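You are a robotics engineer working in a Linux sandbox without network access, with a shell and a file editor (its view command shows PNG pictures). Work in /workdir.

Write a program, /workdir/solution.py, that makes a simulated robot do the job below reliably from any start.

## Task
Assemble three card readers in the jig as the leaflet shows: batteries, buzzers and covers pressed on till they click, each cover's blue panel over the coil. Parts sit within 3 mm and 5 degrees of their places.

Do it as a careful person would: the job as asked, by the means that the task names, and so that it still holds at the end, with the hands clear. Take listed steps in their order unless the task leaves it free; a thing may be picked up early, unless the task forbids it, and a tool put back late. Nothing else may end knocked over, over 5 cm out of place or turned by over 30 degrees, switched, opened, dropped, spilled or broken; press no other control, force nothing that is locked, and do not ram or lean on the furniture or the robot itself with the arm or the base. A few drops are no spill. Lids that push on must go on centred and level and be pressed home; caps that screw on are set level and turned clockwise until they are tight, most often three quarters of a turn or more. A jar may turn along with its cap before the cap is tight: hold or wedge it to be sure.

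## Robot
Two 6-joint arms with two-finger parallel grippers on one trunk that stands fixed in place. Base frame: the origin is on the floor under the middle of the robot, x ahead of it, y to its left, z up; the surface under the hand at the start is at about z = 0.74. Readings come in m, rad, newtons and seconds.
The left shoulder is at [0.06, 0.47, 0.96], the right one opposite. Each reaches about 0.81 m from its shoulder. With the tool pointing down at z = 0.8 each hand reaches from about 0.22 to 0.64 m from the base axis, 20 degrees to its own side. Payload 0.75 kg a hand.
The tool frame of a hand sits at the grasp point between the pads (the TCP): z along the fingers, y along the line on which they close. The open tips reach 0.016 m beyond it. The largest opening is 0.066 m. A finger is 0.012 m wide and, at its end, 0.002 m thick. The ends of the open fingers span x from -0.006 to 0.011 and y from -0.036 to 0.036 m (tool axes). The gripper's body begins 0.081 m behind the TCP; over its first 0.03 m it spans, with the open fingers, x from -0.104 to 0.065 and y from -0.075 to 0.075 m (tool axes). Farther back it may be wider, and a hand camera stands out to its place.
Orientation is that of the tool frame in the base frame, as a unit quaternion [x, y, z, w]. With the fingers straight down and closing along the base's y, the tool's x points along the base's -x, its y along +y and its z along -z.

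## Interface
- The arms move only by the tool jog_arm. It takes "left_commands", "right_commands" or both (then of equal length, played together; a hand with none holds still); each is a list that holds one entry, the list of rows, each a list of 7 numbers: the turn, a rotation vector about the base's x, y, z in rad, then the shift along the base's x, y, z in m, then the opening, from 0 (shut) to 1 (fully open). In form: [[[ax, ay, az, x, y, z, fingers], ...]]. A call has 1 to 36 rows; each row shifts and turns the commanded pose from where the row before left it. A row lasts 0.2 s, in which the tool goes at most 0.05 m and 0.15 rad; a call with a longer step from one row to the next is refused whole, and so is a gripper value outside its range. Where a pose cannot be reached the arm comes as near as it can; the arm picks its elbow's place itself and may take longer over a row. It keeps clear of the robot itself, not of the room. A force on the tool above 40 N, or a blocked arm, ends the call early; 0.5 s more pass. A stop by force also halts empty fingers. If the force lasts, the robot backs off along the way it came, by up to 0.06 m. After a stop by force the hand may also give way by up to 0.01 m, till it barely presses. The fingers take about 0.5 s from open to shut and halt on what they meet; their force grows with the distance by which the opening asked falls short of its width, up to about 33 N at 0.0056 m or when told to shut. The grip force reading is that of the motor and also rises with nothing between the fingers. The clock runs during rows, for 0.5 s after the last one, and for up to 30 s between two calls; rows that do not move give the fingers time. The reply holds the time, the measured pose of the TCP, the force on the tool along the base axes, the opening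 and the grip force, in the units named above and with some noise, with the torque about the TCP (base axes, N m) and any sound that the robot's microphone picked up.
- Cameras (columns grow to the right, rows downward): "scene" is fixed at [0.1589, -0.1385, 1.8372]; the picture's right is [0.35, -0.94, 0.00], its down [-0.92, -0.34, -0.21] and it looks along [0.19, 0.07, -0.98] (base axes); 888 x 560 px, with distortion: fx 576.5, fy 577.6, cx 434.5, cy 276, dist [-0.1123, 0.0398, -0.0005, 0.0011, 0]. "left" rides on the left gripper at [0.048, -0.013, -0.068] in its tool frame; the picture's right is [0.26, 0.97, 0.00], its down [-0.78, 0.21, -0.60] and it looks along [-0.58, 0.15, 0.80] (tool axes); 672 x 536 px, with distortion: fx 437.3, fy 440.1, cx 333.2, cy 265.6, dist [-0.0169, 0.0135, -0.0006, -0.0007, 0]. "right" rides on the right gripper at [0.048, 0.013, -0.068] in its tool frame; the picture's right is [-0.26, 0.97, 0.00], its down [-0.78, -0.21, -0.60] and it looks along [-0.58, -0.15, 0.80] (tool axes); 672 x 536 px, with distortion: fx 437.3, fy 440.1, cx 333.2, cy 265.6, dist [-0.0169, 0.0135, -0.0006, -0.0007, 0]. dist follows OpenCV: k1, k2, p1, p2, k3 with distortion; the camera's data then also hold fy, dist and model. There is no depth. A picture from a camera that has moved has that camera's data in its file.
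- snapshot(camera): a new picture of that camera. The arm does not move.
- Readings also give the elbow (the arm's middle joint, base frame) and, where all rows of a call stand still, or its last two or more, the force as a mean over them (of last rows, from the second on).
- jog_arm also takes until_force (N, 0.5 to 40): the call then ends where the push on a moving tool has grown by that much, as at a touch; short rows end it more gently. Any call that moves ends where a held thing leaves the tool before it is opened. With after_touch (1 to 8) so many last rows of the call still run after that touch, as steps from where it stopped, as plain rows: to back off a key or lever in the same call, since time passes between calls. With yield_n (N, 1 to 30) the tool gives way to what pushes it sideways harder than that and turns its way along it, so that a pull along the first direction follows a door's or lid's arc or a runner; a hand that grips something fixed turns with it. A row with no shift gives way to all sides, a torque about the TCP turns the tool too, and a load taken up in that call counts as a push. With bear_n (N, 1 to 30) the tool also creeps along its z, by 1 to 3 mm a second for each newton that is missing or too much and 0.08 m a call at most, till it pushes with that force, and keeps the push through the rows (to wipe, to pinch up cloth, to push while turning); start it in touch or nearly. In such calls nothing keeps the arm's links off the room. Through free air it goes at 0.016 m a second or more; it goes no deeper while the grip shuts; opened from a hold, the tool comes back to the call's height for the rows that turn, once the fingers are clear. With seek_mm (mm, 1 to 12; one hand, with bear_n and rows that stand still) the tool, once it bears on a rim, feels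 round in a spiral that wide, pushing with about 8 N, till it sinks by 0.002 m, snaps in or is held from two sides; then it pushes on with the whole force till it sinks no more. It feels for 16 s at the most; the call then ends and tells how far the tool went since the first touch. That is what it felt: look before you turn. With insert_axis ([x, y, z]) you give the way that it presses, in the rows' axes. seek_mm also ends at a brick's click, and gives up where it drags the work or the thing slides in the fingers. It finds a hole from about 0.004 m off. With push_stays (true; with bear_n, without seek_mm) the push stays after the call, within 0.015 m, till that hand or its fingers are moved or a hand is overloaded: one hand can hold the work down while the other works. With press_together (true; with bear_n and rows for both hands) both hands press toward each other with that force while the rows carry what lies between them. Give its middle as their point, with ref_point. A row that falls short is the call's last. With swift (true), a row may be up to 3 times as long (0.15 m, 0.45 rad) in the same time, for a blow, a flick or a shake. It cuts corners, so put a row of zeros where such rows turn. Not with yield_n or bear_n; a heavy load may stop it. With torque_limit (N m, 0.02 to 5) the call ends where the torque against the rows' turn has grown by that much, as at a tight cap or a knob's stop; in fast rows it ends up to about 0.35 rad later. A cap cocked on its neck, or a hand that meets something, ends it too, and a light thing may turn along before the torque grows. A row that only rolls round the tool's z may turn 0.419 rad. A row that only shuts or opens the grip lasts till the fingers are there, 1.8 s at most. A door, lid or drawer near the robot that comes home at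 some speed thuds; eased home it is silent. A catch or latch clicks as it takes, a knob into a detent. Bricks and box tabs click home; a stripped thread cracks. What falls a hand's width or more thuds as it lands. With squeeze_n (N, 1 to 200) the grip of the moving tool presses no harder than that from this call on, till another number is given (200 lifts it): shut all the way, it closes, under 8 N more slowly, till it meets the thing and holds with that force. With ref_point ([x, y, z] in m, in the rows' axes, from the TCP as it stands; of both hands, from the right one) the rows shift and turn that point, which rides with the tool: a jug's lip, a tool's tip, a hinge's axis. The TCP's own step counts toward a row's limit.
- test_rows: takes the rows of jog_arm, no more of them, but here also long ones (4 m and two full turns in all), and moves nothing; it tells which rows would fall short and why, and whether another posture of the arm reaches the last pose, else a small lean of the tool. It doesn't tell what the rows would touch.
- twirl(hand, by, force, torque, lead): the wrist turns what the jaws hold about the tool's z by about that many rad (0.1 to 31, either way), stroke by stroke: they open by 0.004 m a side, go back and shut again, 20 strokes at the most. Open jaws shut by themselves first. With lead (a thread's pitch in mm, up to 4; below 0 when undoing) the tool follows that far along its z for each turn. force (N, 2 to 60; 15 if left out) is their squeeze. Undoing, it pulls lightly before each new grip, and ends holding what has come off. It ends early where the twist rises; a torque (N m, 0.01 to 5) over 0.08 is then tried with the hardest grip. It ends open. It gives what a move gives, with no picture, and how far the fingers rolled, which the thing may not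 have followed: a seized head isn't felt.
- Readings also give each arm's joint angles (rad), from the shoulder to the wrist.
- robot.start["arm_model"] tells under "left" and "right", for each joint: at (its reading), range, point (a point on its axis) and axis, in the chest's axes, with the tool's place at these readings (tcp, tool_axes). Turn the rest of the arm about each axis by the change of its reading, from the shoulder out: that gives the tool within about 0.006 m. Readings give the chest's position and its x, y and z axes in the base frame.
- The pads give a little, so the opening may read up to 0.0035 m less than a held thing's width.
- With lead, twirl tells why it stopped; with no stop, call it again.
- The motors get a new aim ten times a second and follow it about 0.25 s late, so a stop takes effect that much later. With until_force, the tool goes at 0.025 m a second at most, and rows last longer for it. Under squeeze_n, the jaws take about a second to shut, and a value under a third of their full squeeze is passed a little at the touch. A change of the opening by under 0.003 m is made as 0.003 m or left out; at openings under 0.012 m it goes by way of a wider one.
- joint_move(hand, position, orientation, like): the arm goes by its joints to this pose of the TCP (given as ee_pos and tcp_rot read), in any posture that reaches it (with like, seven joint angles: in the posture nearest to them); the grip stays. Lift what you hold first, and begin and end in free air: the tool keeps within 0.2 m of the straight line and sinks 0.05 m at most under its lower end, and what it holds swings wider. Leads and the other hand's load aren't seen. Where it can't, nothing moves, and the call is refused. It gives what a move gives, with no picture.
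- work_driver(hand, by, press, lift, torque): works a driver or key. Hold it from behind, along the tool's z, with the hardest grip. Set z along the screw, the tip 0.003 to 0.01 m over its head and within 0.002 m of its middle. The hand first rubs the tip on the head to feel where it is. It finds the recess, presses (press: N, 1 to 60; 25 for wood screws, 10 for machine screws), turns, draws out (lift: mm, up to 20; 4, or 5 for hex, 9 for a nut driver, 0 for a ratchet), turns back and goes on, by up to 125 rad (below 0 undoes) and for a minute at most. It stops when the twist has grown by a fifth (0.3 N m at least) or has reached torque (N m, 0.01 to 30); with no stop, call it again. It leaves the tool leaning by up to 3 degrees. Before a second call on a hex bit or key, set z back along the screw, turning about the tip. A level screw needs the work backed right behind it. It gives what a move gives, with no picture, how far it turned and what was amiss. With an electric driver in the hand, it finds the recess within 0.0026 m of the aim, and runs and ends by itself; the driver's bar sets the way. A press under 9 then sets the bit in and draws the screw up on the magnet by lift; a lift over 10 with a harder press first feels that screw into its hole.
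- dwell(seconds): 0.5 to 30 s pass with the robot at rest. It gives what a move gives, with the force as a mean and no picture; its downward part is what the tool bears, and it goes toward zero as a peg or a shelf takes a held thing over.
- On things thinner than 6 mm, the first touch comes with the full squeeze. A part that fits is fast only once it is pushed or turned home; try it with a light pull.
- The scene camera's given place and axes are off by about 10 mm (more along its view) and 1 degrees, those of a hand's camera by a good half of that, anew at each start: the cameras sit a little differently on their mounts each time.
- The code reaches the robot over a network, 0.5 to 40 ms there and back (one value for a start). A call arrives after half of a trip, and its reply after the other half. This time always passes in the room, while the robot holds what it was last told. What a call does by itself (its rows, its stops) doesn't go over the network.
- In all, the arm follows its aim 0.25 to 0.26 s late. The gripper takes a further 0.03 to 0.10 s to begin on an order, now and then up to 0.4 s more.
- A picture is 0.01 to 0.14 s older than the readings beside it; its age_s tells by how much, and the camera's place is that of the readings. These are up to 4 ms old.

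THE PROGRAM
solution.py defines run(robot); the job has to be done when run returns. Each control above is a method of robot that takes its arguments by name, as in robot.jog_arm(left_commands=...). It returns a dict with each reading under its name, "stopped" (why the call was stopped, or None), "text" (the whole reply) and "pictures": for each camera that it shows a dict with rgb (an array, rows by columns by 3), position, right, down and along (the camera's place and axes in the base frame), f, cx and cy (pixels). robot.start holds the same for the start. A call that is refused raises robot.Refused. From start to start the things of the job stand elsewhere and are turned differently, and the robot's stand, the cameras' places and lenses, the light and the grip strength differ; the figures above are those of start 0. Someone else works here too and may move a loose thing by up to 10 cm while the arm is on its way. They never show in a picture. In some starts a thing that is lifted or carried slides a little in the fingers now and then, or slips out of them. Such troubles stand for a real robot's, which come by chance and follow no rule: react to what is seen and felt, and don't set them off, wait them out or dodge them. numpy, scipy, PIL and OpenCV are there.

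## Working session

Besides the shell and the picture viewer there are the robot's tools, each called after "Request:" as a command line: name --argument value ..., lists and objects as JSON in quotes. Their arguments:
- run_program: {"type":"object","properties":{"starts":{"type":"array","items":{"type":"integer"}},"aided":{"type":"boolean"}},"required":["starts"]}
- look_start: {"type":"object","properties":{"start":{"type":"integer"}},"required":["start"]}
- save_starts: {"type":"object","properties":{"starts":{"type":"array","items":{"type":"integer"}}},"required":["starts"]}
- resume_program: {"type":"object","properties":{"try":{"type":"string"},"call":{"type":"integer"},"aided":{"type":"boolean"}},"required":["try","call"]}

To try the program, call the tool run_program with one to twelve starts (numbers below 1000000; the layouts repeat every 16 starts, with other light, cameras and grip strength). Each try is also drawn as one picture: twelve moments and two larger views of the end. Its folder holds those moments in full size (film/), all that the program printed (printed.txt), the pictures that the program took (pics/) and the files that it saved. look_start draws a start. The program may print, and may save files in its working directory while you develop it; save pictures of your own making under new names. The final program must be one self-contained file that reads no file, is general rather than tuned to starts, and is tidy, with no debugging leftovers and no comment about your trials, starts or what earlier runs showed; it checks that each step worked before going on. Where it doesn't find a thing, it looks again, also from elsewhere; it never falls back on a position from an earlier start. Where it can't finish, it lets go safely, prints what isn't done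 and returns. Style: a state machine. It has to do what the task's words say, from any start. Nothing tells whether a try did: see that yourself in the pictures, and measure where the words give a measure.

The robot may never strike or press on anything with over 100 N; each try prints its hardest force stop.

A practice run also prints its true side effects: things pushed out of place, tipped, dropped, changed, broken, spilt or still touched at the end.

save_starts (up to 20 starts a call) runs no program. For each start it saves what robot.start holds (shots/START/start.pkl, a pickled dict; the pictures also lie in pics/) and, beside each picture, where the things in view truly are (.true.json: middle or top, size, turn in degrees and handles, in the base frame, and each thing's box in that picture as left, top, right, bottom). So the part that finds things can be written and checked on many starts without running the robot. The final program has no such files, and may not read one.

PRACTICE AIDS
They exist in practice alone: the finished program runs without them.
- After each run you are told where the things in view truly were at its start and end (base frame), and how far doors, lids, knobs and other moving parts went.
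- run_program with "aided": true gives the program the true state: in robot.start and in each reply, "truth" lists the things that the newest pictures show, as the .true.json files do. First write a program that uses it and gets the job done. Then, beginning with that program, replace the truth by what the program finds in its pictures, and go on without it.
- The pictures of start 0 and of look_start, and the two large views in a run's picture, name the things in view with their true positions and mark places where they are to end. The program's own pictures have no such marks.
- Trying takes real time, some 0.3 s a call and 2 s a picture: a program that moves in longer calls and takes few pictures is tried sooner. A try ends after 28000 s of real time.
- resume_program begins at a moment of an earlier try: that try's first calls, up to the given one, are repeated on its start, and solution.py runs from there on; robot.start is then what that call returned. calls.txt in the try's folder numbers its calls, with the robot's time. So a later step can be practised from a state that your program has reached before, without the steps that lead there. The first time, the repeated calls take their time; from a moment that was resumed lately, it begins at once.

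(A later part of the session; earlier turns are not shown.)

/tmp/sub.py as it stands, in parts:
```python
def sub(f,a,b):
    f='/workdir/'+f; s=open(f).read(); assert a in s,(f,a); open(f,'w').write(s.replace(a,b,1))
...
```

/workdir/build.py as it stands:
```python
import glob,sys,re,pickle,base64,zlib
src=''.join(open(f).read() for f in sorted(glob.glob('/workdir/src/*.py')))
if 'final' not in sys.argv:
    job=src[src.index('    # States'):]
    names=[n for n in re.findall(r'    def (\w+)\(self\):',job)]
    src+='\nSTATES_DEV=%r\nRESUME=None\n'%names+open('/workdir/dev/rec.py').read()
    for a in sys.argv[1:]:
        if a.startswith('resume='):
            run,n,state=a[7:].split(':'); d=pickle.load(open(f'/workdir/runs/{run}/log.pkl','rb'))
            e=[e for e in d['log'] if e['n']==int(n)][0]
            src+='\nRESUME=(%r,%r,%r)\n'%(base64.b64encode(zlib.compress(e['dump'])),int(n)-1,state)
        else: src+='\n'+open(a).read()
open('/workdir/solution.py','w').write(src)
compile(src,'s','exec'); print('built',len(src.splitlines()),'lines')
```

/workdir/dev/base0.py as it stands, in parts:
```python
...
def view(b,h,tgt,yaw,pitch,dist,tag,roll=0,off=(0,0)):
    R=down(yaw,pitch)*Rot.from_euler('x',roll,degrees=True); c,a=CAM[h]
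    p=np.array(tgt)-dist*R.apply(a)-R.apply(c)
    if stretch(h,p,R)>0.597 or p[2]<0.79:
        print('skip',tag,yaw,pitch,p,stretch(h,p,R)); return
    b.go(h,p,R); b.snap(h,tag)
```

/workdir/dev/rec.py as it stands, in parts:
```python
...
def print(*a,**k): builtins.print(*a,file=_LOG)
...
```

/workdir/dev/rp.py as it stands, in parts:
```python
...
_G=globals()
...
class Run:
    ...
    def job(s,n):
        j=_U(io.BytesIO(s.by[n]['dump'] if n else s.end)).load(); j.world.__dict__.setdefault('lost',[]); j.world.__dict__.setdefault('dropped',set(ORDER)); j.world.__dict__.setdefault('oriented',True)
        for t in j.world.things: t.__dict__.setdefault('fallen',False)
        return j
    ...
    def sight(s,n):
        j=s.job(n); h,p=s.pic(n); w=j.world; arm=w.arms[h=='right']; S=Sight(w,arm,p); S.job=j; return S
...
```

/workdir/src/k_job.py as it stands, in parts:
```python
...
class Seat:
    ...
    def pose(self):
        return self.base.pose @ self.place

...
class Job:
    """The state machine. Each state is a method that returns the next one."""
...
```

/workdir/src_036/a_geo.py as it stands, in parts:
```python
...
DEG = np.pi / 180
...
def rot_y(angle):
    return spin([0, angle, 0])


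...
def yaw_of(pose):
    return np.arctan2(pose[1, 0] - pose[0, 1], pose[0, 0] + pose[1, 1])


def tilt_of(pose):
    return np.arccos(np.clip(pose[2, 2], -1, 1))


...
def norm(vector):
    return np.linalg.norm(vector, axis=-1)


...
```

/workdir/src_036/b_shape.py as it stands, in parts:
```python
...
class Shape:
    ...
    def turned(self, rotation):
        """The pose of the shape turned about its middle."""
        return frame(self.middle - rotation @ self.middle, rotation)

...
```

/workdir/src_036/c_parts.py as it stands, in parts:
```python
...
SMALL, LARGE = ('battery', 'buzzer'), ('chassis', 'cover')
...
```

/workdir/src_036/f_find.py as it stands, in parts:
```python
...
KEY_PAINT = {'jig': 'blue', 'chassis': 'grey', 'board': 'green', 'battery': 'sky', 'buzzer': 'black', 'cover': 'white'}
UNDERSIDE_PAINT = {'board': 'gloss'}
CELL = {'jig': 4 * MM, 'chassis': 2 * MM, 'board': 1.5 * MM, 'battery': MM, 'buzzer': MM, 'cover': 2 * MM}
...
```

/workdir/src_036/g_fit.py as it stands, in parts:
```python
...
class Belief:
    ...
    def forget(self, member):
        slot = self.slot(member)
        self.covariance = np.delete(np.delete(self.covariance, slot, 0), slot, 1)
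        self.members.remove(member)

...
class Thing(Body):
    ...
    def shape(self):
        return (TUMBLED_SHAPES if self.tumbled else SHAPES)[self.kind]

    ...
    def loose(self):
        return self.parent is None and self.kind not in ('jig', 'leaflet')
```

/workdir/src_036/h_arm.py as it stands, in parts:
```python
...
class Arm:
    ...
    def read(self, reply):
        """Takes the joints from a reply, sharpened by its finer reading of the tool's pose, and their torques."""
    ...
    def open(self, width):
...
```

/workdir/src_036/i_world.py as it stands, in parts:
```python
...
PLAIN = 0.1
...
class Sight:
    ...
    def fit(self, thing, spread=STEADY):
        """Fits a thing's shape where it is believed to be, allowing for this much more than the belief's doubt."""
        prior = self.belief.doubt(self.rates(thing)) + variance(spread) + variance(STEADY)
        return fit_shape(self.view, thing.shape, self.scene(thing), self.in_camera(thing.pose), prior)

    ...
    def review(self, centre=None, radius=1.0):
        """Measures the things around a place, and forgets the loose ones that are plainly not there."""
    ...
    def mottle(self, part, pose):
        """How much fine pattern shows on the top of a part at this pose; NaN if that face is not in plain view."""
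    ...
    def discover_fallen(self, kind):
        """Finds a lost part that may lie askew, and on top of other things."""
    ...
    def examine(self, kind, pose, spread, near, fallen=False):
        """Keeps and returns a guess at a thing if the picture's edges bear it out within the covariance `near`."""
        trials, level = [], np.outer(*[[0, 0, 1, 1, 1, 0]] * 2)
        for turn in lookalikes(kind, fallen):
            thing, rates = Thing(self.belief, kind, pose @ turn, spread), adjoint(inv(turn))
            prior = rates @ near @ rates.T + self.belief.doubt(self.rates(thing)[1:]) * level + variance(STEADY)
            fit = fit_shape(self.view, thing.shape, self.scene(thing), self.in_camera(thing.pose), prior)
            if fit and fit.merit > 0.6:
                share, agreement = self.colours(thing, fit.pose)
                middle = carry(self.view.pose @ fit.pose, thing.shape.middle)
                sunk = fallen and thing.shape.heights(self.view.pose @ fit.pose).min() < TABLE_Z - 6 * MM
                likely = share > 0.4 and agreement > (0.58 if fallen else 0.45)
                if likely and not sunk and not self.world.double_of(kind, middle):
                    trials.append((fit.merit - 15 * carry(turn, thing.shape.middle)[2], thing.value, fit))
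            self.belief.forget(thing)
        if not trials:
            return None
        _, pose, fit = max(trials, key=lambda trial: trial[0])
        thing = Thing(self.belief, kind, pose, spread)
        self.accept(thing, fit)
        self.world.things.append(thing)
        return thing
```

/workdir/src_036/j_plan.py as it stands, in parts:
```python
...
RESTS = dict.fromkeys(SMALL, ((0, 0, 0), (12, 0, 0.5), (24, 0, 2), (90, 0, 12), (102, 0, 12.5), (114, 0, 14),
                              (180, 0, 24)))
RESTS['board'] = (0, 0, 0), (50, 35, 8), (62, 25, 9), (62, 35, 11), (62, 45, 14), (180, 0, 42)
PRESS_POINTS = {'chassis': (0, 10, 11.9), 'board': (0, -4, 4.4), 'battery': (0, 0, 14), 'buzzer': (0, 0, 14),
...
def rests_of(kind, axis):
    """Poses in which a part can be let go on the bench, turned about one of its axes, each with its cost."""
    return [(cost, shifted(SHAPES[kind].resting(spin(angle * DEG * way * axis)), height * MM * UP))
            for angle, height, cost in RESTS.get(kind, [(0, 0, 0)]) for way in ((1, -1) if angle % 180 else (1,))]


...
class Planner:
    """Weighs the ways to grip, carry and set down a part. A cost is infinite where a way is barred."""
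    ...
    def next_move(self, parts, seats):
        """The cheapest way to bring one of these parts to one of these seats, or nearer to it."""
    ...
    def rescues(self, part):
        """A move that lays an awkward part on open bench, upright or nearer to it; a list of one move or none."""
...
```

```bash
cd /workdir && export OMP_NUM_THREADS=1 OPENBLAS_NUM_THREADS=1; cat > dev/h2.py <<'EOF'
exec(open('/workdir/dev/rp.py').read())
UNDERSIDE_PAINT['chassis']='grey'
R=Run('039_start232')
for n in [n for n in R.snaps if 140<=n<=174]:
    S=R.sight(n); S.review(); p=S.discover_fallen('chassis')
    if p is None: print(n,None); continue
    over=p.pose@p.shape.turned(rot_y(np.pi))
    print(n,np.round(p.middle*1e3),'tilt %.0f yaw %.0f'%(tilt_of(p.pose)/DEG,yaw_of(p.pose)/DEG),'merit %.2f'%S.fit(p).merit,'mottle %.3f'%S.mottle(p,over if p.tumbled else p.pose),'dist %.2f'%norm(p.middle-S.view.pose[:3,3]))
# upright ones
for name in ('039_start232','039_start230','038_start218'):
  R=Run(name)
  for n in [n for n in R.snaps if n<140][1::2]:
    S=R.sight(n); S.review()
    print(name[-3:],n,' '.join('%.2f@%.2f'%(S.mottle(p,p.pose),norm(p.middle-S.view.pose[:3,3])) for p in S.seen if p.kind=='chassis' and p.loose))
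EOF
python3 dev/h2.py
```

```text
140 None
142 [464. 278. 748.] tilt 180 yaw 9 merit 0.77 mottle 0.009 dist 0.39
144 None
146 [463. 278. 749.] tilt 179 yaw -121 merit 0.84 mottle 0.007 dist 0.35
148 [464. 277. 748.] tilt 180 yaw -135 merit 0.81 mottle 0.006 dist 0.40
151 None
153 None
156 [463. 279. 749.] tilt 180 yaw -16 merit 0.85 mottle 0.007 dist 0.34
158 [463. 279. 749.] tilt 179 yaw 126 merit 0.97 mottle 0.006 dist 0.35
160 None
162 None
164 [463. 279. 749.] tilt 180 yaw 166 merit 0.99 mottle 0.007 dist 0.34
166 [463. 279. 748.] tilt 180 yaw -5 merit 0.75 mottle 0.009 dist 0.31
168 [463. 279. 750.] tilt 180 yaw -79 merit 0.78 mottle nan dist 0.36
170 [464. 278. 749.] tilt 180 yaw -33 merit 0.75 mottle nan dist 0.46
172 [463. 278. 749.] tilt 180 yaw 12 merit 0.82 mottle 0.015 dist 0.35
174 [463. 279. 748.] tilt 180 yaw 57 merit 0.90 mottle 0.006 dist 0.37
232 8 
232 13 
232 17 0.34@0.70 nan@0.55
232 22 nan@0.17 0.26@0.12
232 43 nan@0.17
232 50 
232 63 
232 72 nan@0.26 0.24@0.11
232 86 
232 113 
232 118 0.24@0.13
232 134 
230 8 0.20@0.31
230 13 
230 17 
230 21 nan@0.34
230 26 0.21@0.45
230 30 0.33@0.13
230 50 
230 57 
230 77 
230 81 0.28@0.12
230 100 
230 112 0.31@0.12
230 117 0.29@0.12
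230 137 
218 8 
218 13 
218 17 
218 22 nan@0.22 0.29@0.12
218 40 nan@0.22
218 47 
218 66 
218 75 0.45@0.11
218 91 
218 118 
218 127 0.24@0.10
```

```bash
cd /workdir && export OMP_NUM_THREADS=1 OPENBLAS_NUM_THREADS=1; cat > /tmp/e.py <<'EOF'
exec(open('dev/sub.py').read())
sub('src/f_find.py',"UNDERSIDE_PAINT = {'board': 'gloss'}","UNDERSIDE_PAINT = {'chassis': 'grey', 'board': 'gloss', 'cover': 'white'}")
sub('src/j_plan.py',"RESTS['board'] = ","RESTS.update(dict.fromkeys(LARGE, ((0, 0, 0), (50, 0, 8), (60, 0, 9), (70, 0, 12), (180, 0, 42))))\nRESTS['board'] = ")
sub('src/j_plan.py',"RESTS.get(kind, [(0, 0, 0)])","RESTS[kind]")
sub('src/i_world.py','''                if likely and not sunk and''','''                if kind in LARGE and thing.tumbled:
                    likely &= self.mottle(thing, self.view.pose @ fit.pose @ thing.shape.turned(rot_y(np.pi))) < PLAIN
                if likely and not sunk and''')
EOF
python3 /tmp/e.py; python3 build.py; cat > dev/h3.py <<'EOF'
exec(open('/workdir/dev/rp.py').read())
import time
R=Run('039_start232')
S=R.sight(146); S.review(); p=S.discover_fallen('chassis'); j=S.job; P=Planner(j.world)
t=time.time(); m=P.next_move([p],[s for s in j.seats if s.kind=='chassis' and not s.done]); print(time.time()-t)
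print(m.cost,m.arm.name,'turn',tilt_of(m.turn)/DEG,'rest',tilt_of(m.rest)/DEG,m.spot[:2,3],'grasp',np.round(m.grasp.held[:3,3]*1e3),np.degrees(np.arcsin(-m.grasp.held[2,0])))
print(np.round(m.tool,3)); print(np.round(m.spot@m.rest@m.turn@m.grasp.held,3))
EOF
python3 dev/h3.py
```

```text
built 2684 lines
2.1029422283172607
42.13191454463946 left turn 180.0 rest 69.99999999999996 [0.32 0.02] grasp [ 0.  8. 20.] 49.999999999999986
[[ 0.297  0.888 -0.351  0.467]
 [ 0.563 -0.46  -0.687  0.286]
 [-0.771  0.007 -0.636  0.76 ]
 [ 0.     0.     0.     1.   ]]
[[ 0.    -1.    -0.     0.32 ]
 [-0.5    0.    -0.866  0.033]
 [ 0.866  0.    -0.5    0.8  ]
 [ 0.     0.     0.     1.   ]]
```

```bash
cd /workdir && python3 build.py resume=039_start232:140:choose
```

```text
built 2686 lines
```

Request:
resume_program --try "039_start232" --call 139 --aided true

```text
start 232: the program ran to its end; ended at 541 s after 292 calls; force stops 0; side effects: none; picture: runs/040_start232/film.png
truly, at the start (base frame, m): reader chassis middle [0.432, 0.275, 0.749], turned 78.0 degrees; reader board middle [0.313, 0.383, 0.756], turned -92.0 degrees; reader chassis middle [0.472, 0.372, 0.749], turned -85.0 degrees; reader board middle [0.313, 0.3, 0.756], turned -88.0 degrees; reader chassis middle [0.6, 0.511, 0.749], turned -149.0 degrees; reader board middle [0.311, 0.219, 0.756], turned -90.0 degrees; battery pack middle [0.245, 0.147, 0.747], turned 95.0 degrees; buzzer middle [0.523, -0.384, 0.747], turned 10.0 degrees; reader cover middle [0.559, -0.248, 0.75], turned -60.0 degrees; battery pack middle [0.401, -0.153, 0.747], turned 6.0 degrees; buzzer middle [0.316, -0.101, 0.747], turned -136.0 degrees; reader cover middle [0.328, -0.195, 0.75], turned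 168.0 degrees; battery pack middle [0.249, -0.013, 0.747], turned 146.0 degrees; buzzer middle [0.593, -0.373, 0.747], turned -29.0 degrees; reader cover middle [0.319, -0.334, 0.75], turned 85.0 degrees; leaflet middle [0.613, 0.06, 0.887], turned -89.0 degrees
truly, at the end (base frame, m): reader chassis middle [0.458, 0.15, 0.766], turned -90.0 degrees; reader board middle [0.48, -0.03, 0.774], turned -90.0 degrees; reader chassis middle [0.458, 0.06, 0.766], turned -90.0 degrees; reader board middle [0.48, 0.06, 0.774], turned -90.0 degrees; reader chassis middle [0.457, -0.031, 0.766], turned -90.0 degrees; reader board middle [0.48, 0.15, 0.774], turned -90.0 degrees; battery pack middle [0.245, 0.147, 0.747], turned 95.0 degrees; buzzer middle [0.523, -0.384, 0.747], turned 10.0 degrees; reader cover middle [0.328, -0.195, 0.75], turned 168.0 degrees; battery pack middle [0.249, -0.013, 0.747], turned 146.0 degrees; buzzer middle [0.593, -0.373, 0.747], turned -29.0 degrees; reader cover middle [0.319, -0.334, 0.75], turned 85.0 degrees; untested board middle [0.256, -0.746, 0.777], turned -90.0 degrees; untested board middle [0.36, -0.746, 0.777], turned -90.0 degrees; untested board middle [0.256, -0.82, 0.777], turned -90.0 degrees; untested board middle [0.36, -0.82, 0.777], turned -90.0 degrees
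grip: the chassis has turned in the fingers
All three card readers are assembled.
END t=540 calls=431 cpu=33
```

```bash
cd /workdir && ./pl 040_start232 | head -90 | cut -c1-150
```

```text
[#139 0s] SEARCH 
 look #141 l: leaf q1.00 s0, jig q0.83 s0, chas q0.65 s1, chas q0.70 s1, boar q0.96 s0, boar q0.81 s4, boar q0.96 s2, batt q1.00 s0
 new chas(463,278) chas q0.87 s0 z19 t180 FALLEN
[#141 195s] VISIT 
 forget chas(463,278)
 look #143 l: 
 new chas(463,278) chas q1.00 s0 z18 t180 FALLEN
 offset [-307.7 6.8 0.7 -94.1 153.4 0.2]
[#143 200s] APPROACH left chas(463,278) pitch 50 -> spot [340.0 0.0] cost 42.6 turn 180 rest 70
 look #145 l: chas q0.67 s1, chas q1.00 s1
[#145 211s] GRIP 
 line [0.6 -0.5 -0.0 -0.2 0.3 0.2]
 lower 2 h-0.0 [1.1 -0.0 0.0 -0.3 -0.1 -0.0]
 lower 1 h-1.0 [1.1 0.2 1.0 -0.4 0.0 -0.1]
 lower 6 h-0.3 [0.1 -0.4 0.3 -0.5 -0.4 -0.1]
 open 0.0 -> 52.7
 line [0.2 -0.0 0.8 -0.1 0.1 0.1]
 unseen #161 chas(462,278)
 unseen #162 chas(462,278)
grip: the chassis has turned in the fingers
[#162 224s] RECOVER 
[#164 227s] PUT_ASIDE 
[#166 237s] SET_DOWN 
 held #167 q0.78 n460 s0 [0.0 0.3 -0.2 -0.1 -0.7 -0.1]
 look #167 l: chas q0.78 s0
 line [0.5 0.3 -0.3 -0.0 -0.0 0.2]
 lower 2 h0.4 [1.4 -0.1 -0.4 -0.1 -0.0 0.1]
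 lower 5 h0.4 [2.7 -0.2 -0.4 0.1 -0.1 0.1]
 line [-0.2 0.1 0.7 -0.1 -0.1 0.2]
 forget chas(550,374)
 look #179 l: 
 new chas(519,392) chas q0.71 s6 z-1 t0 FALLEN
[#179 248s] VISIT 
 forget chas(519,392)
 look #181 l: 
 new chas(521,391) chas q0.75 s8 z-0 t0 FALLEN
 forget chas(521,391)
 new chas(521,391) chas q0.76 s0 z-0 t0 FALLEN
 offset [-420.7 65.0 -17.3 -0.1 -0.3 149.5]
[#181 254s] APPROACH left chas(521,391) pitch 0 -> spot [310.0 70.0] cost 6.1
 look #183 l: chas q0.76 s0
[#183 259s] GRIP 
 line [-0.0 0.1 -0.4 0.0 0.0 0.1]
 lower 2 h0.5 [-0.1 -0.1 -0.5 0.0 -0.1 -0.2]
 lower 1 h-0.4 [0.7 -0.0 0.4 -0.1 -0.3 -0.2]
 lower 6 h-0.1 [0.3 0.1 0.1 -0.1 -0.2 -0.3]
 open 0.0 -> 52.7
 line [-0.7 0.3 -0.8 0.1 -0.0 0.2]
 held #199 q0.66 n1773 s0 [-0.1 -0.0 -0.0 -0.3 0.0 -0.3]
 look #199 l: chas q0.66 s0
[#199 272s] BRING 
[#200 276s] SET_DOWN 
 look #201 l: 
 line [0.1 -0.0 -0.3 0.0 -0.0 0.0]
 lower 2 h0.4 [0.4 -0.2 -0.4 0.0 -0.1 -0.0]
 lower 6 h1.5 [-0.2 0.4 -1.5 0.2 0.0 0.1]
 line [-0.4 0.3 -0.5 -0.0 -0.0 0.2]
 look #214 l: jig q0.73 s6, chas q0.80 s1
[#214 287s] PREVIEW 
 look #217 r: jig q0.90 s2, chas q0.75 s1
[#217 298s] APPROACH right chas(311,69) pitch -10 -> nest 2 cost 0.1
 look #220 r: jig q0.71 s6, chas q0.73 s1
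[#220 308s] GRIP 
 line [0.9 1.5 2.1 0.0 0.1 0.0]
 lower 1 h0.7 [0.5 1.1 -0.7 -0.1 0.1 0.1]
 lower 1 h-1.2 [0.9 1.4 1.2 0.0 0.1 0.1]
 lower 4 h0.5 [1.3 2.7 -0.5 0.5 -0.4 0.2]
 open 0.0 -> 52.7
 line [-1.7 -3.0 -4.0 -0.5 0.3 -0.1]
 held #233 q0.66 n1639 s0 [-0.1 0.6 0.1 0.1 -0.1 0.0]
 look #233 r: chas q0.66 s0
[#233 319s] BRING 
[#235 330s] INSERT 
 look #236 r: jig q0.88 s1, chas q0.76 s0
 line [1.0 1.2 1.3 0.1 -0.3 -0.0]
 lower 1 h-0.7 [0.7 0.7 0.7 0.1 -0.3 -0.0]
 look #241 r: jig q0.91 s1, chas q0.76 s0
 lower 1 h-1.0 [1.5 0.2 1.0 0.0 -0.3 -0.2]
 lower 6 h1.9 [0.1 0.3 -1.9 -0.0 -0.2 -0.2]
 line [-0.4 -0.2 -1.6 0.0 0.0 -0.1]
[#250 342s] INSPECT 
 look #251 r: jig q0.90 s0, chas q0.66 s0, chas q0.76 s0
 offset [0.3 -0.4 0.2 0.1 -0.3 0.2]
[#251 342s] APPROACH left boar(309,220) pitch 5 -> nest 0 cost 0.0
 look #254 l: boar q0.82 s8, boar q0.71 s0, batt q0.98 s1
[#254 354s] GRIP 
 line [-0.8 0.8 -0.6 0.0 0.2 -0.2]
 lower 3 h-0.1 [0.2 -0.3 0.1 -0.4 -0.2 -0.2]
 line [0.1 -0.5 -1.1 -0.0 0.2 -0.2]
 lower 2 h-0.3 [0.4 -0.3 0.3 -0.2 0.1 -0.1]
```

```bash
cd /workdir && export OMP_NUM_THREADS=1 OPENBLAS_NUM_THREADS=1; python3 build.py; cat > dev/h4.py <<'EOF'
exec(open('/workdir/dev/rp.py').read())
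from multiprocessing import Pool
# false finds of overturned large parts: each kind is taken to be lost under the camera
def one(d):
    name=os.path.basename(d); R=Run(name); out=[]; cnt=0
    for n in R.snaps[3:]:
        st=R.by[n]['state']
        if st not in('survey','search','preview','approach','inspect','take_bearings'): continue
        j=R.job(n); done=sum(s.done for s in j.seats)
        kind='chassis' if done<3 else 'cover' if done>=12 else None
        if kind is None: continue
        S=R.sight(n); w=S.world; S.review()
        eye=S.view.pose; at=eye[:3,3]+eye[:3,2]*(0.76-eye[2,3])/min(eye[2,2],-0.3)
        # the nearest loose one is struck off
        L=sorted(w.loose(kind),key=lambda t:norm(t.middle-at)); gone=None
        if L: gone=L[0]; w.forget(gone)
        w.places_lost=lambda k:[at[:2]]; w.dropped.add(kind); cnt+=1
        c0=candidates
        _G['candidates']=lambda view,k,lo,hi,rest,g,least:c0(view,k,lo,hi,rest,g,least) if rest[2,2]<0 else []
        p=S.discover_fallen(kind); _G['candidates']=c0
        if p: out.append('%s:%d %s %s at %s tilt %.0f merit %.2f'%(name[-3:],n,st,kind,np.round(p.middle*1e3),tilt_of(p.pose)/DEG,S.fit(p).merit))
    return cnt,out
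ds=[d for p in sys.argv[1:] for d in sorted(glob.glob(f'/workdir/runs/{p}_*'))]
with Pool(2) as P: r=P.map(one,ds,1)
print(sum(c for c,_ in r)); print('\n'.join(sum((o for _,o in r),[])))
EOF
time timeout 570 python3 dev/h4.py 038
```

```text
built 2684 lines
328

real	1m45.828s
user	3m22.208s
sys	0m1.084s
```

```bash
cd /workdir && cat > dev/sab3.py <<'EOF'
# ======== dev: turns one chassis and one cover over, then assembles just those two
_init=Job.__init__
def _short(self,robot): _init(self,robot); self.seats=[self.seats[0],self.seats[12]]
Job.__init__=_short
_next=Planner.next_move; _flipped=[]
def _flip(self,parts,seats):
    k=parts[0].kind
    if k in _flipped: return _next(self,parts,seats)
    _flipped.append(k); old=RESTS[k]; RESTS[k]=((112,0,0),(120,0,0))
    moves=sum((self.rescues(p) for p in parts),[]); RESTS[k]=old
    print('FLIP',k,len(moves))
    return min(moves,key=lambda m:m.cost) if moves else _next(self,parts,seats)
Planner.next_move=_flip
EOF
python3 build.py dev/sab3.py
```

```text
built 2698 lines
```

Request:
run_program --starts '[241,242,243,244,245,246]' --aided true

```text
start 241: the program ran to its end; ended at 359 s after 280 calls; force stops 0; side effects: none; picture: runs/041_start241/film.png
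truly, at the start (base frame, m): reader chassis middle [0.518, 0.267, 0.749], turned -90.0 degrees; reader board middle [0.363, 0.378, 0.756], turned -93.0 degrees; reader chassis middle [0.483, 0.368, 0.749], turned -95.0 degrees; reader board middle [0.363, 0.3, 0.756], turned -88.0 degrees; reader chassis middle [0.559, 0.546, 0.749], turned 1.0 degrees; reader board middle [0.366, 0.223, 0.756], turned -85.0 degrees; battery pack middle [0.267, 0.079, 0.747], turned 162.0 degrees; buzzer middle [0.318, 0.044, 0.747], turned 108.0 degrees; reader cover middle [0.509, -0.177, 0.75], turned -76.0 degrees; battery pack middle [0.375, 0.12, 0.747], turned 39.0 degrees; buzzer middle [0.579, -0.346, 0.747], turned -68.0 degrees; reader cover middle [0.327, -0.109, 0.75], turned 72.0 degrees; battery pack middle [0.585, -0.266, 0.747], turned 100.0 degrees; buzzer middle [0.427, -0.296, 0.747], turned -155.0 degrees; reader cover middle [0.387, -0.392, 0.75], turned 35.0 degrees; leaflet middle [0.685, 0.058, 0.887], turned -89.0 degrees
truly, at the end (base frame, m): reader chassis middle [0.508, 0.15, 0.766], turned -90.0 degrees; reader board middle [0.363, 0.378, 0.756], turned -93.0 degrees; reader chassis middle [0.373, 0.045, 0.749], turned 18.0 degrees; reader board middle [0.363, 0.3, 0.756], turned -88.0 degrees; reader chassis middle [0.559, 0.546, 0.749], turned 1.0 degrees; reader board middle [0.366, 0.223, 0.756], turned -85.0 degrees; battery pack middle [0.267, 0.079, 0.747], turned 162.0 degrees; buzzer middle [0.318, 0.044, 0.747], turned 108.0 degrees; reader cover middle [0.509, -0.177, 0.75], turned -76.0 degrees; battery pack middle [0.376, 0.132, 0.747], turned 38.0 degrees; buzzer middle [0.579, -0.346, 0.747], turned -68.0 degrees; reader cover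 middle [0.302, -0.11, 0.75], turned 179.0 degrees; battery pack middle [0.585, -0.266, 0.747], turned 100.0 degrees; buzzer middle [0.427, -0.296, 0.747], turned -155.0 degrees; reader cover middle [0.508, 0.15, 0.777], turned -90.0 degrees; untested board middle [0.306, -0.746, 0.777], turned -90.0 degrees
FLIP chassis 3
FLIP cover 3
grip: the cover is not under the hand
All three card readers are assembled.
END t=359 calls=280 cpu=53

start 242: the program ran to its end; ended at 335 s after 250 calls; force stops 0; side effects: none; picture: runs/041_start242/film.png
truly, at the start (base frame, m): reader chassis middle [0.479, 0.257, 0.749], turned -82.0 degrees; reader board middle [0.363, 0.378, 0.756], turned -93.0 degrees; reader chassis middle [0.53, 0.361, 0.749], turned -104.0 degrees; reader board middle [0.363, 0.3, 0.756], turned -88.0 degrees; reader chassis middle [0.593, 0.496, 0.749], turned 100.0 degrees; reader board middle [0.364, 0.227, 0.756], turned -88.0 degrees; battery pack middle [0.304, 0.063, 0.747], turned 132.0 degrees; buzzer middle [0.29, -0.078, 0.747], turned -84.0 degrees; reader cover middle [0.496, -0.207, 0.75], turned 140.0 degrees; battery pack middle [0.295, 0.157, 0.747], turned 91.0 degrees; buzzer middle [0.336, -0.053, 0.747], turned 164.0 degrees; reader cover middle [0.416, -0.368, 0.75], turned -179.0 degrees; battery pack middle [0.401, 0.056, 0.747], turned 0.0 degrees; buzzer middle [0.334, -0.107, 0.747], turned 157.0 degrees; reader cover middle [0.34, -0.207, 0.75], turned 166.0 degrees; leaflet middle [0.682, 0.06, 0.887], turned -90.0 degrees
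truly, at the end (base frame, m): reader chassis middle [0.487, 0.247, 0.749], turned 87.0 degrees; reader board middle [0.363, 0.378, 0.756], turned -93.0 degrees; reader chassis middle [0.508, 0.15, 0.766], turned -90.0 degrees; reader board middle [0.363, 0.3, 0.756], turned -88.0 degrees; reader chassis middle [0.593, 0.496, 0.749], turned 100.0 degrees; reader board middle [0.364, 0.227, 0.756], turned -88.0 degrees; battery pack middle [0.304, 0.063, 0.747], turned 132.0 degrees; buzzer middle [0.29, -0.078, 0.747], turned -84.0 degrees; reader cover middle [0.491, -0.135, 0.75], turned -105.0 degrees; battery pack middle [0.295, 0.157, 0.747], turned 91.0 degrees; buzzer middle [0.336, -0.053, 0.747], turned 164.0 degrees; reader cover middle [0.416, -0.368, 0.75], turned -179.0 degrees; battery pack middle [0.401, 0.056, 0.747], turned 0.0 degrees; buzzer middle [0.334, -0.107, 0.747], turned 157.0 degrees; reader cover middle [0.508, 0.15, 0.777], turned -90.0 degrees; untested board middle [0.306, -0.746, 0.777], turned -90.0 degrees
FLIP chassis 1
FLIP cover 3
All three card readers are assembled.
END t=335 calls=250 cpu=59

start 243: the program ran to its end; ended at 368 s after 254 calls; force stops 0; side effects: none; picture: runs/041_start243/film.png
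truly, at the start (base frame, m): reader chassis middle [0.478, 0.229, 0.749], turned -115.0 degrees; reader board middle [0.363, 0.328, 0.756], turned -93.0 degrees; reader chassis middle [0.656, 0.354, 0.749], turned 111.0 degrees; reader board middle [0.361, 0.253, 0.756], turned -91.0 degrees; reader chassis middle [0.489, 0.448, 0.749], turned 119.0 degrees; reader board middle [0.36, 0.166, 0.756], turned -89.0 degrees; battery pack middle [0.292, -0.146, 0.747], turned 101.0 degrees; buzzer middle [0.351, 0.036, 0.747], turned -84.0 degrees; reader cover middle [0.399, -0.167, 0.75], turned 76.0 degrees; battery pack middle [0.39, -0.029, 0.747], turned -112.0 degrees; buzzer middle [0.376, 0.082, 0.747], turned -61.0 degrees; reader cover middle [0.639, -0.299, 0.75], turned 2.0 degrees; battery pack middle [0.372, -0.25, 0.747], turned -86.0 degrees; buzzer middle [0.417, -0.349, 0.747], turned -63.0 degrees; reader cover middle [0.478, -0.454, 0.75], turned 109.0 degrees; leaflet middle [0.666, 0.025, 0.887], turned -89.0 degrees
truly, at the end (base frame, m): reader chassis middle [0.478, 0.229, 0.749], turned -115.0 degrees; reader board middle [0.363, 0.328, 0.756], turned -93.0 degrees; reader chassis middle [0.384, -0.311, 0.749], turned 74.0 degrees; reader board middle [0.361, 0.253, 0.756], turned -91.0 degrees; reader chassis middle [0.508, 0.099, 0.766], turned -90.0 degrees; reader board middle [0.36, 0.166, 0.756], turned -89.0 degrees; battery pack middle [0.292, -0.146, 0.747], turned 101.0 degrees; buzzer middle [0.351, 0.036, 0.747], turned -84.0 degrees; reader cover middle [0.399, -0.167, 0.75], turned 76.0 degrees; battery pack middle [0.39, -0.029, 0.747], turned -112.0 degrees; buzzer middle [0.376, 0.082, 0.747], turned -61.0 degrees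; reader cover middle [0.639, -0.299, 0.75], turned 2.0 degrees; battery pack middle [0.372, -0.25, 0.747], turned -86.0 degrees; buzzer middle [0.465, -0.376, 0.747], turned -89.0 degrees; reader cover middle [0.508, 0.099, 0.777], turned -90.0 degrees; untested board middle [0.41, -0.796, 0.777], turned -90.0 degrees
FLIP chassis 3
FLIP cover 3
All three card readers are assembled.
END t=368 calls=254 cpu=62

start 244: the program ran to its end; ended at 422 s after 322 calls; force stops 0; side effects: none; picture: runs/041_start244/film.png
truly, at the start (base frame, m): reader chassis middle [0.692, 0.456, 0.749], turned 142.0 degrees; reader board middle [0.413, 0.278, 0.756], turned -93.0 degrees; reader chassis middle [0.638, 0.239, 0.749], turned -126.0 degrees; reader board middle [0.413, 0.2, 0.756], turned -88.0 degrees; reader chassis middle [0.474, 0.398, 0.749], turned -9.0 degrees; reader board middle [0.413, 0.123, 0.756], turned -89.0 degrees; battery pack middle [0.487, -0.341, 0.747], turned -8.0 degrees; buzzer middle [0.514, -0.473, 0.747], turned 136.0 degrees; reader cover middle [0.428, -0.529, 0.75], turned 134.0 degrees; battery pack middle [0.436, 0.042, 0.747], turned -156.0 degrees; buzzer middle [0.453, -0.431, 0.747], turned 52.0 degrees; reader cover middle [0.604, -0.421, 0.75], turned 5.0 degrees; battery pack middle [0.333, 0.162, 0.747], turned 160.0 degrees; buzzer middle [0.332, -0.037, 0.747], turned 162.0 degrees; reader cover middle [0.481, -0.258, 0.75], turned 94.0 degrees; leaflet middle [0.722, -0.071, 0.887], turned -88.0 degrees
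truly, at the end (base frame, m): reader chassis middle [0.692, 0.456, 0.749], turned 142.0 degrees; reader board middle [0.413, 0.278, 0.756], turned -93.0 degrees; reader chassis middle [0.557, 0.051, 0.766], turned -90.0 degrees; reader board middle [0.413, 0.2, 0.756], turned -88.0 degrees; reader chassis middle [0.41, -0.348, 0.749], turned 88.0 degrees; reader board middle [0.413, 0.123, 0.756], turned -89.0 degrees; battery pack middle [0.516, -0.342, 0.747], turned -51.0 degrees; buzzer middle [0.514, -0.473, 0.747], turned 136.0 degrees; reader cover middle [0.557, 0.051, 0.777], turned -90.0 degrees; battery pack middle [0.436, 0.042, 0.747], turned -156.0 degrees; buzzer middle [0.453, -0.431, 0.747], turned 52.0 degrees; reader cover middle [0.604, -0.421, 0.75], turned 5.0 degrees; battery pack middle [0.333, 0.162, 0.747], turned 160.0 degrees; buzzer middle [0.332, -0.037, 0.747], turned 162.0 degrees; reader cover middle [0.481, -0.258, 0.75], turned 94.0 degrees; untested board middle [0.356, -0.846, 0.777], turned -90.0 degrees
FLIP chassis 3
set_down: the chassis has turned in the fingers
FLIP cover 3
All three card readers are assembled.
END t=422 calls=322 cpu=69

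start 245: the program ran to its end; ended at 414 s after 284 calls; force stops 0; side effects: none; picture: runs/041_start245/film.png
truly, at the start (base frame, m): reader chassis middle [0.29, 0.105, 0.749], turned -2.0 degrees; reader board middle [0.362, 0.231, 0.756], turned -98.0 degrees; reader chassis middle [0.396, 0.386, 0.749], turned 109.0 degrees; reader board middle [0.363, 0.15, 0.756], turned -88.0 degrees; reader chassis middle [0.535, 0.257, 0.749], turned -128.0 degrees; reader board middle [0.363, 0.072, 0.756], turned -86.0 degrees; battery pack middle [0.296, -0.105, 0.747], turned 92.0 degrees; buzzer middle [0.585, -0.302, 0.747], turned -30.0 degrees; reader cover middle [0.507, -0.288, 0.75], turned -29.0 degrees; battery pack middle [0.331, -0.182, 0.747], turned -68.0 degrees; buzzer middle [0.487, -0.519, 0.747], turned -47.0 degrees; reader cover middle [0.424, -0.4, 0.75], turned -92.0 degrees; battery pack middle [0.467, 0.101, 0.747], turned -139.0 degrees; buzzer middle [0.402, -0.115, 0.747], turned -145.0 degrees; reader cover middle [0.612, -0.465, 0.75], turned -80.0 degrees; leaflet middle [0.687, -0.097, 0.887], turned -90.0 degrees
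truly, at the end (base frame, m): reader chassis middle [0.29, 0.105, 0.749], turned -2.0 degrees; reader board middle [0.362, 0.231, 0.756], turned -98.0 degrees; reader chassis middle [0.509, 0.0, 0.766], turned -90.0 degrees; reader board middle [0.363, 0.15, 0.756], turned -88.0 degrees; reader chassis middle [0.525, 0.396, 0.749], turned 165.0 degrees; reader board middle [0.363, 0.072, 0.756], turned -86.0 degrees; battery pack middle [0.296, -0.105, 0.747], turned 92.0 degrees; buzzer middle [0.585, -0.302, 0.747], turned -30.0 degrees; reader cover middle [0.468, -0.642, 0.75], turned 31.0 degrees; battery pack middle [0.331, -0.182, 0.747], turned -68.0 degrees; buzzer middle [0.487, -0.519, 0.747], turned -47.0 degrees; reader cover middle [0.424, -0.4, 0.75], turned -92.0 degrees; battery pack middle [0.467, 0.101, 0.747], turned -139.0 degrees; buzzer middle [0.402, -0.115, 0.747], turned -145.0 degrees; reader cover middle [0.612, -0.465, 0.75], turned -80.0 degrees
set_down: the cover has turned in the fingers
set_down: the cover has turned in the fingers
set_down: the cover has turned in the fingers
set_down: the cover has turned in the fingers
set_down: the cover has turned in the fingers
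set_down: the cover has turned in the fingers
Not done: the cover of reader 1
END t=414 calls=284 cpu=67

start 246: the program ran to its end; ended at 320 s after 238 calls; force stops 0; side effects: none; picture: runs/041_start246/film.png
truly, at the start (base frame, m): reader chassis middle [0.47, 0.144, 0.749], turned 55.0 degrees; reader board middle [0.313, 0.228, 0.756], turned -93.0 degrees; reader chassis middle [0.299, 0.351, 0.749], turned 164.0 degrees; reader board middle [0.313, 0.15, 0.756], turned -88.0 degrees; reader chassis middle [0.421, 0.303, 0.749], turned -7.0 degrees; reader board middle [0.313, 0.072, 0.756], turned -86.0 degrees; battery pack middle [0.321, -0.085, 0.747], turned -140.0 degrees; buzzer middle [0.392, -0.394, 0.747], turned -101.0 degrees; reader cover middle [0.339, -0.336, 0.75], turned -92.0 degrees; battery pack middle [0.341, -0.469, 0.747], turned -46.0 degrees; buzzer middle [0.59, -0.37, 0.747], turned -172.0 degrees; reader cover middle [0.46, -0.385, 0.75], turned -8.0 degrees; battery pack middle [0.31, -0.224, 0.747], turned -135.0 degrees; buzzer middle [0.26, -0.118, 0.747], turned -178.0 degrees; reader cover middle [0.442, -0.571, 0.75], turned 33.0 degrees; leaflet middle [0.611, -0.088, 0.887], turned -90.0 degrees
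truly, at the end (base frame, m): reader chassis middle [0.47, 0.144, 0.749], turned 55.0 degrees; reader board middle [0.313, 0.228, 0.756], turned -93.0 degrees; reader chassis middle [0.552, 0.234, 0.749], turned 107.0 degrees; reader board middle [0.313, 0.15, 0.756], turned -88.0 degrees; reader chassis middle [0.458, 0.0, 0.766], turned -90.0 degrees; reader board middle [0.313, 0.072, 0.756], turned -86.0 degrees; battery pack middle [0.321, -0.085, 0.747], turned -140.0 degrees; buzzer middle [0.386, -0.394, 0.747], turned -102.0 degrees; reader cover middle [0.339, -0.336, 0.75], turned -92.0 degrees; battery pack middle [0.341, -0.469, 0.747], turned -46.0 degrees; buzzer middle [0.59, -0.37, 0.747], turned -172.0 degrees; reader cover middle [0.456, -0.397, 0.75], turned 90.0 degrees; battery pack middle [0.31, -0.224, 0.747], turned -135.0 degrees; buzzer middle [0.26, -0.118, 0.747], turned -178.0 degrees; reader cover middle [0.458, 0.0, 0.777], turned -90.0 degrees
FLIP chassis 2
FLIP cover 3
All three card readers are assembled.
END t=320 calls=238 cpu=55
```

```bash
cd /workdir && for s in 241 242 243 244 245 246; do echo == $s; ./pl 041_start$s | grep -E "FLIP|APPROACH|new .*FALLEN|^[a-z_]+: |SEARCH|ASIDE" | cut -c1-110 | awk '/SEARCH/{c++; next} {if(c)print " SEARCH x" c; c=0; print}' | head -40; done
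```

```text
== 241
FLIP chassis 3
[#17 36s] APPROACH left chas(475,374) pitch -40 -> spot [380.0 20.0] cost 37.0 turn 0 rest 112
 SEARCH x5
[#72 124s] APPROACH left chas(510,274) pitch 0 -> nest 0 cost 0.0
FLIP cover 3
[#117 160s] APPROACH right cove(325,-104) pitch 50 -> spot [300.0 -60.0] cost 30.0 turn 0 rest 112
[#153 208s] APPROACH right cove(388,-386) pitch -35 -> spot [290.0 170.0] cost 7.8
[#196 270s] APPROACH left cove(290,171) pitch 0 -> nest 0 cost 0.0
grip: the cover is not under the hand
[#213 295s] APPROACH left cove(273,196) pitch -5 -> nest 0 cost 1.8
== 242
FLIP chassis 1
[#17 38s] APPROACH left chas(483,256) pitch -40 -> spot [530.0 250.0] cost 38.6 turn 0 rest 112
 SEARCH x5
 new chas(491,246) chas q0.78 s1 z18 t180 FALLEN
[#72 135s] APPROACH left chas(534,360) pitch 0 -> nest 0 cost 0.0
FLIP cover 3
[#112 174s] APPROACH right cove(502,-208) pitch 50 -> spot [540.0 -150.0] cost 30.0 turn 0 rest 112
[#152 226s] APPROACH right cove(345,-209) pitch 0 -> spot [330.0 0.0] cost 6.3
[#192 279s] APPROACH left cove(331,-0) pitch 0 -> nest 0 cost 0.0
== 243
FLIP chassis 3
[#24 51s] APPROACH left chas(661,350) pitch 40 -> spot [330.0 -50.0] cost 30.7 turn 0 rest 112
 SEARCH x3
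 new chas(319,-1) chas q0.76 s1 z18 t180 FALLEN
 new chas(319,-1) chas q1.00 s8 z18 t180 FALLEN
[#67 118s] APPROACH right chas(319,-1) pitch 50 -> spot [340.0 -310.0] cost 42.1 turn 180 rest 70
 new chas(388,-315) chas q0.80 s6 z-1 t0 FALLEN
 new chas(388,-315) chas q0.77 s1 z-0 t0 FALLEN
 new chas(388,-315) chas q0.77 s0 z-0 t0 FALLEN
 new buzz(469,-381) buzz q0.99 s0 z-1 t0 FALLEN
[#109 180s] APPROACH left chas(495,443) pitch -5 -> nest 0 cost 0.0
FLIP cover 3
[#146 222s] APPROACH right cove(403,-172) pitch 50 -> spot [540.0 -210.0] cost 30.4 turn 0 rest 112
 SEARCH x1
[#151 244s] APPROACH right cove(482,-458) pitch 0 -> spot [320.0 -50.0] cost 6.1
[#184 288s] APPROACH left cove(320,-51) pitch -5 -> nest 0 cost 0.0
== 244
FLIP chassis 3
[#20 42s] APPROACH left chas(466,400) pitch -40 -> spot [410.0 -100.0] cost 36.3 turn 0 rest 112
set_down: the chassis has turned in the fingers
[#41 74s] PUT_ASIDE 
 SEARCH x1
 new chas(415,-50) chas q0.80 s0 z18 t180 FALLEN
 new chas(415,-49) chas q0.81 s0 z18 t180 FALLEN
[#62 104s] APPROACH right chas(415,-49) pitch 50 -> spot [380.0 -340.0] cost 42.2 turn 180 rest 70
[#64 114s] APPROACH right chas(416,-47) pitch 50 -> spot [380.0 -330.0] cost 42.5 turn 180 rest 70
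 new chas(411,-345) chas q0.70 s19 z-0 t1 FALLEN
 new chas(413,-345) chas q0.77 s2 z-2 t0 FALLEN
 SEARCH x1
 new batt(515,-336) batt q1.00 s0 z2 t1 FALLEN
[#111 174s] APPROACH left chas(632,244) pitch 25 -> nest 0 cost 1.0
FLIP cover 3
[#156 216s] APPROACH right cove(430,-525) pitch 50 -> spot [380.0 -100.0] cost 29.8 turn 0 rest 112
 SEARCH x3
 new cove(357,-143) cove q1.00 s1 z22 t179 FALLEN
 new cove(357,-142) cove q1.00 s7 z20 t180 FALLEN
[#198 280s] APPROACH right cove(357,-142) pitch 50 -> spot [360.0 50.0] cost 43.6 turn 180 rest 70
 new cove(381,13) cove q1.00 s3 z-0 t1 FALLEN
 new cove(382,12) cove q1.00 s2 z-1 t0 FALLEN
[#239 339s] APPROACH left cove(382,12) pitch 25 -> nest 0 cost 1.8
== 245
FLIP chassis 3
[#17 36s] APPROACH left chas(537,249) pitch 45 -> spot [550.0 170.0] cost 30.4 turn 0 rest 112
 SEARCH x3
 new chas(513,152) chas q0.80 s1 z18 t180 FALLEN
 new chas(513,152) chas q0.76 s0 z18 t180 FALLEN
[#65 110s] APPROACH left chas(513,152) pitch -40 -> spot [520.0 360.0] cost 49.0 turn 180 rest 70
 SEARCH x1
[#103 162s] APPROACH left chas(399,379) pitch -35 -> nest 0 cost 1.1
FLIP cover 3
[#143 206s] APPROACH right cove(501,-295) pitch 50 -> spot [470.0 -310.0] cost 30.3 turn 0 rest 112
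 SEARCH x3
 new cove(426,-297) cove q1.00 s1 z22 t179 FALLEN
 new cove(426,-297) cove q1.00 s6 z21 t180 FALLEN
[#198 290s] APPROACH right cove(426,-297) pitch 50 -> spot [360.0 -490.0] cost 43.0 turn 180 rest 70
grip: the cover has turned in the fingers
[#218 313s] PUT_ASIDE 
set_down: the cover has turned in the fingers
[#221 319s] PUT_ASIDE 
set_down: the cover has turned in the fingers
[#224 326s] PUT_ASIDE 
set_down: the cover has turned in the fingers
[#227 328s] PUT_ASIDE 
set_down: the cover has turned in the fingers
[#230 334s] PUT_ASIDE 
set_down: the cover has turned in the fingers
[#233 340s] PUT_ASIDE 
set_down: the cover has turned in the fingers
[#236 344s] PUT_ASIDE 
set_down: the cover has turned in the fingers
[#239 348s] PUT_ASIDE 
set_down: the cover has turned in the fingers
[#242 356s] PUT_ASIDE 
set_down: the cover has turned in the fingers
[#245 359s] PUT_ASIDE 
set_down: the cover has turned in the fingers
[#248 364s] PUT_ASIDE 
set_down: the cover has turned in the fingers
[#251 368s] PUT_ASIDE 
set_down: the cover has turned in the fingers
[#254 370s] PUT_ASIDE 
== 246
FLIP chassis 2
[#17 36s] APPROACH left chas(299,351) pitch -40 -> spot [600.0 250.0] cost 36.8 turn 0 rest 112
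 SEARCH x3
 new chas(554,231) chas q0.66 s0 z19 t180 FALLEN
 SEARCH x2
[#74 125s] APPROACH left chas(424,301) pitch -20 -> nest 0 cost 0.3
FLIP cover 3
[#120 168s] APPROACH right cove(458,-386) pitch 50 -> spot [500.0 -400.0] cost 31.0 turn 0 rest 112
[#157 230s] APPROACH right cove(440,-572) pitch -15 -> nest 0 cost 0.3
```

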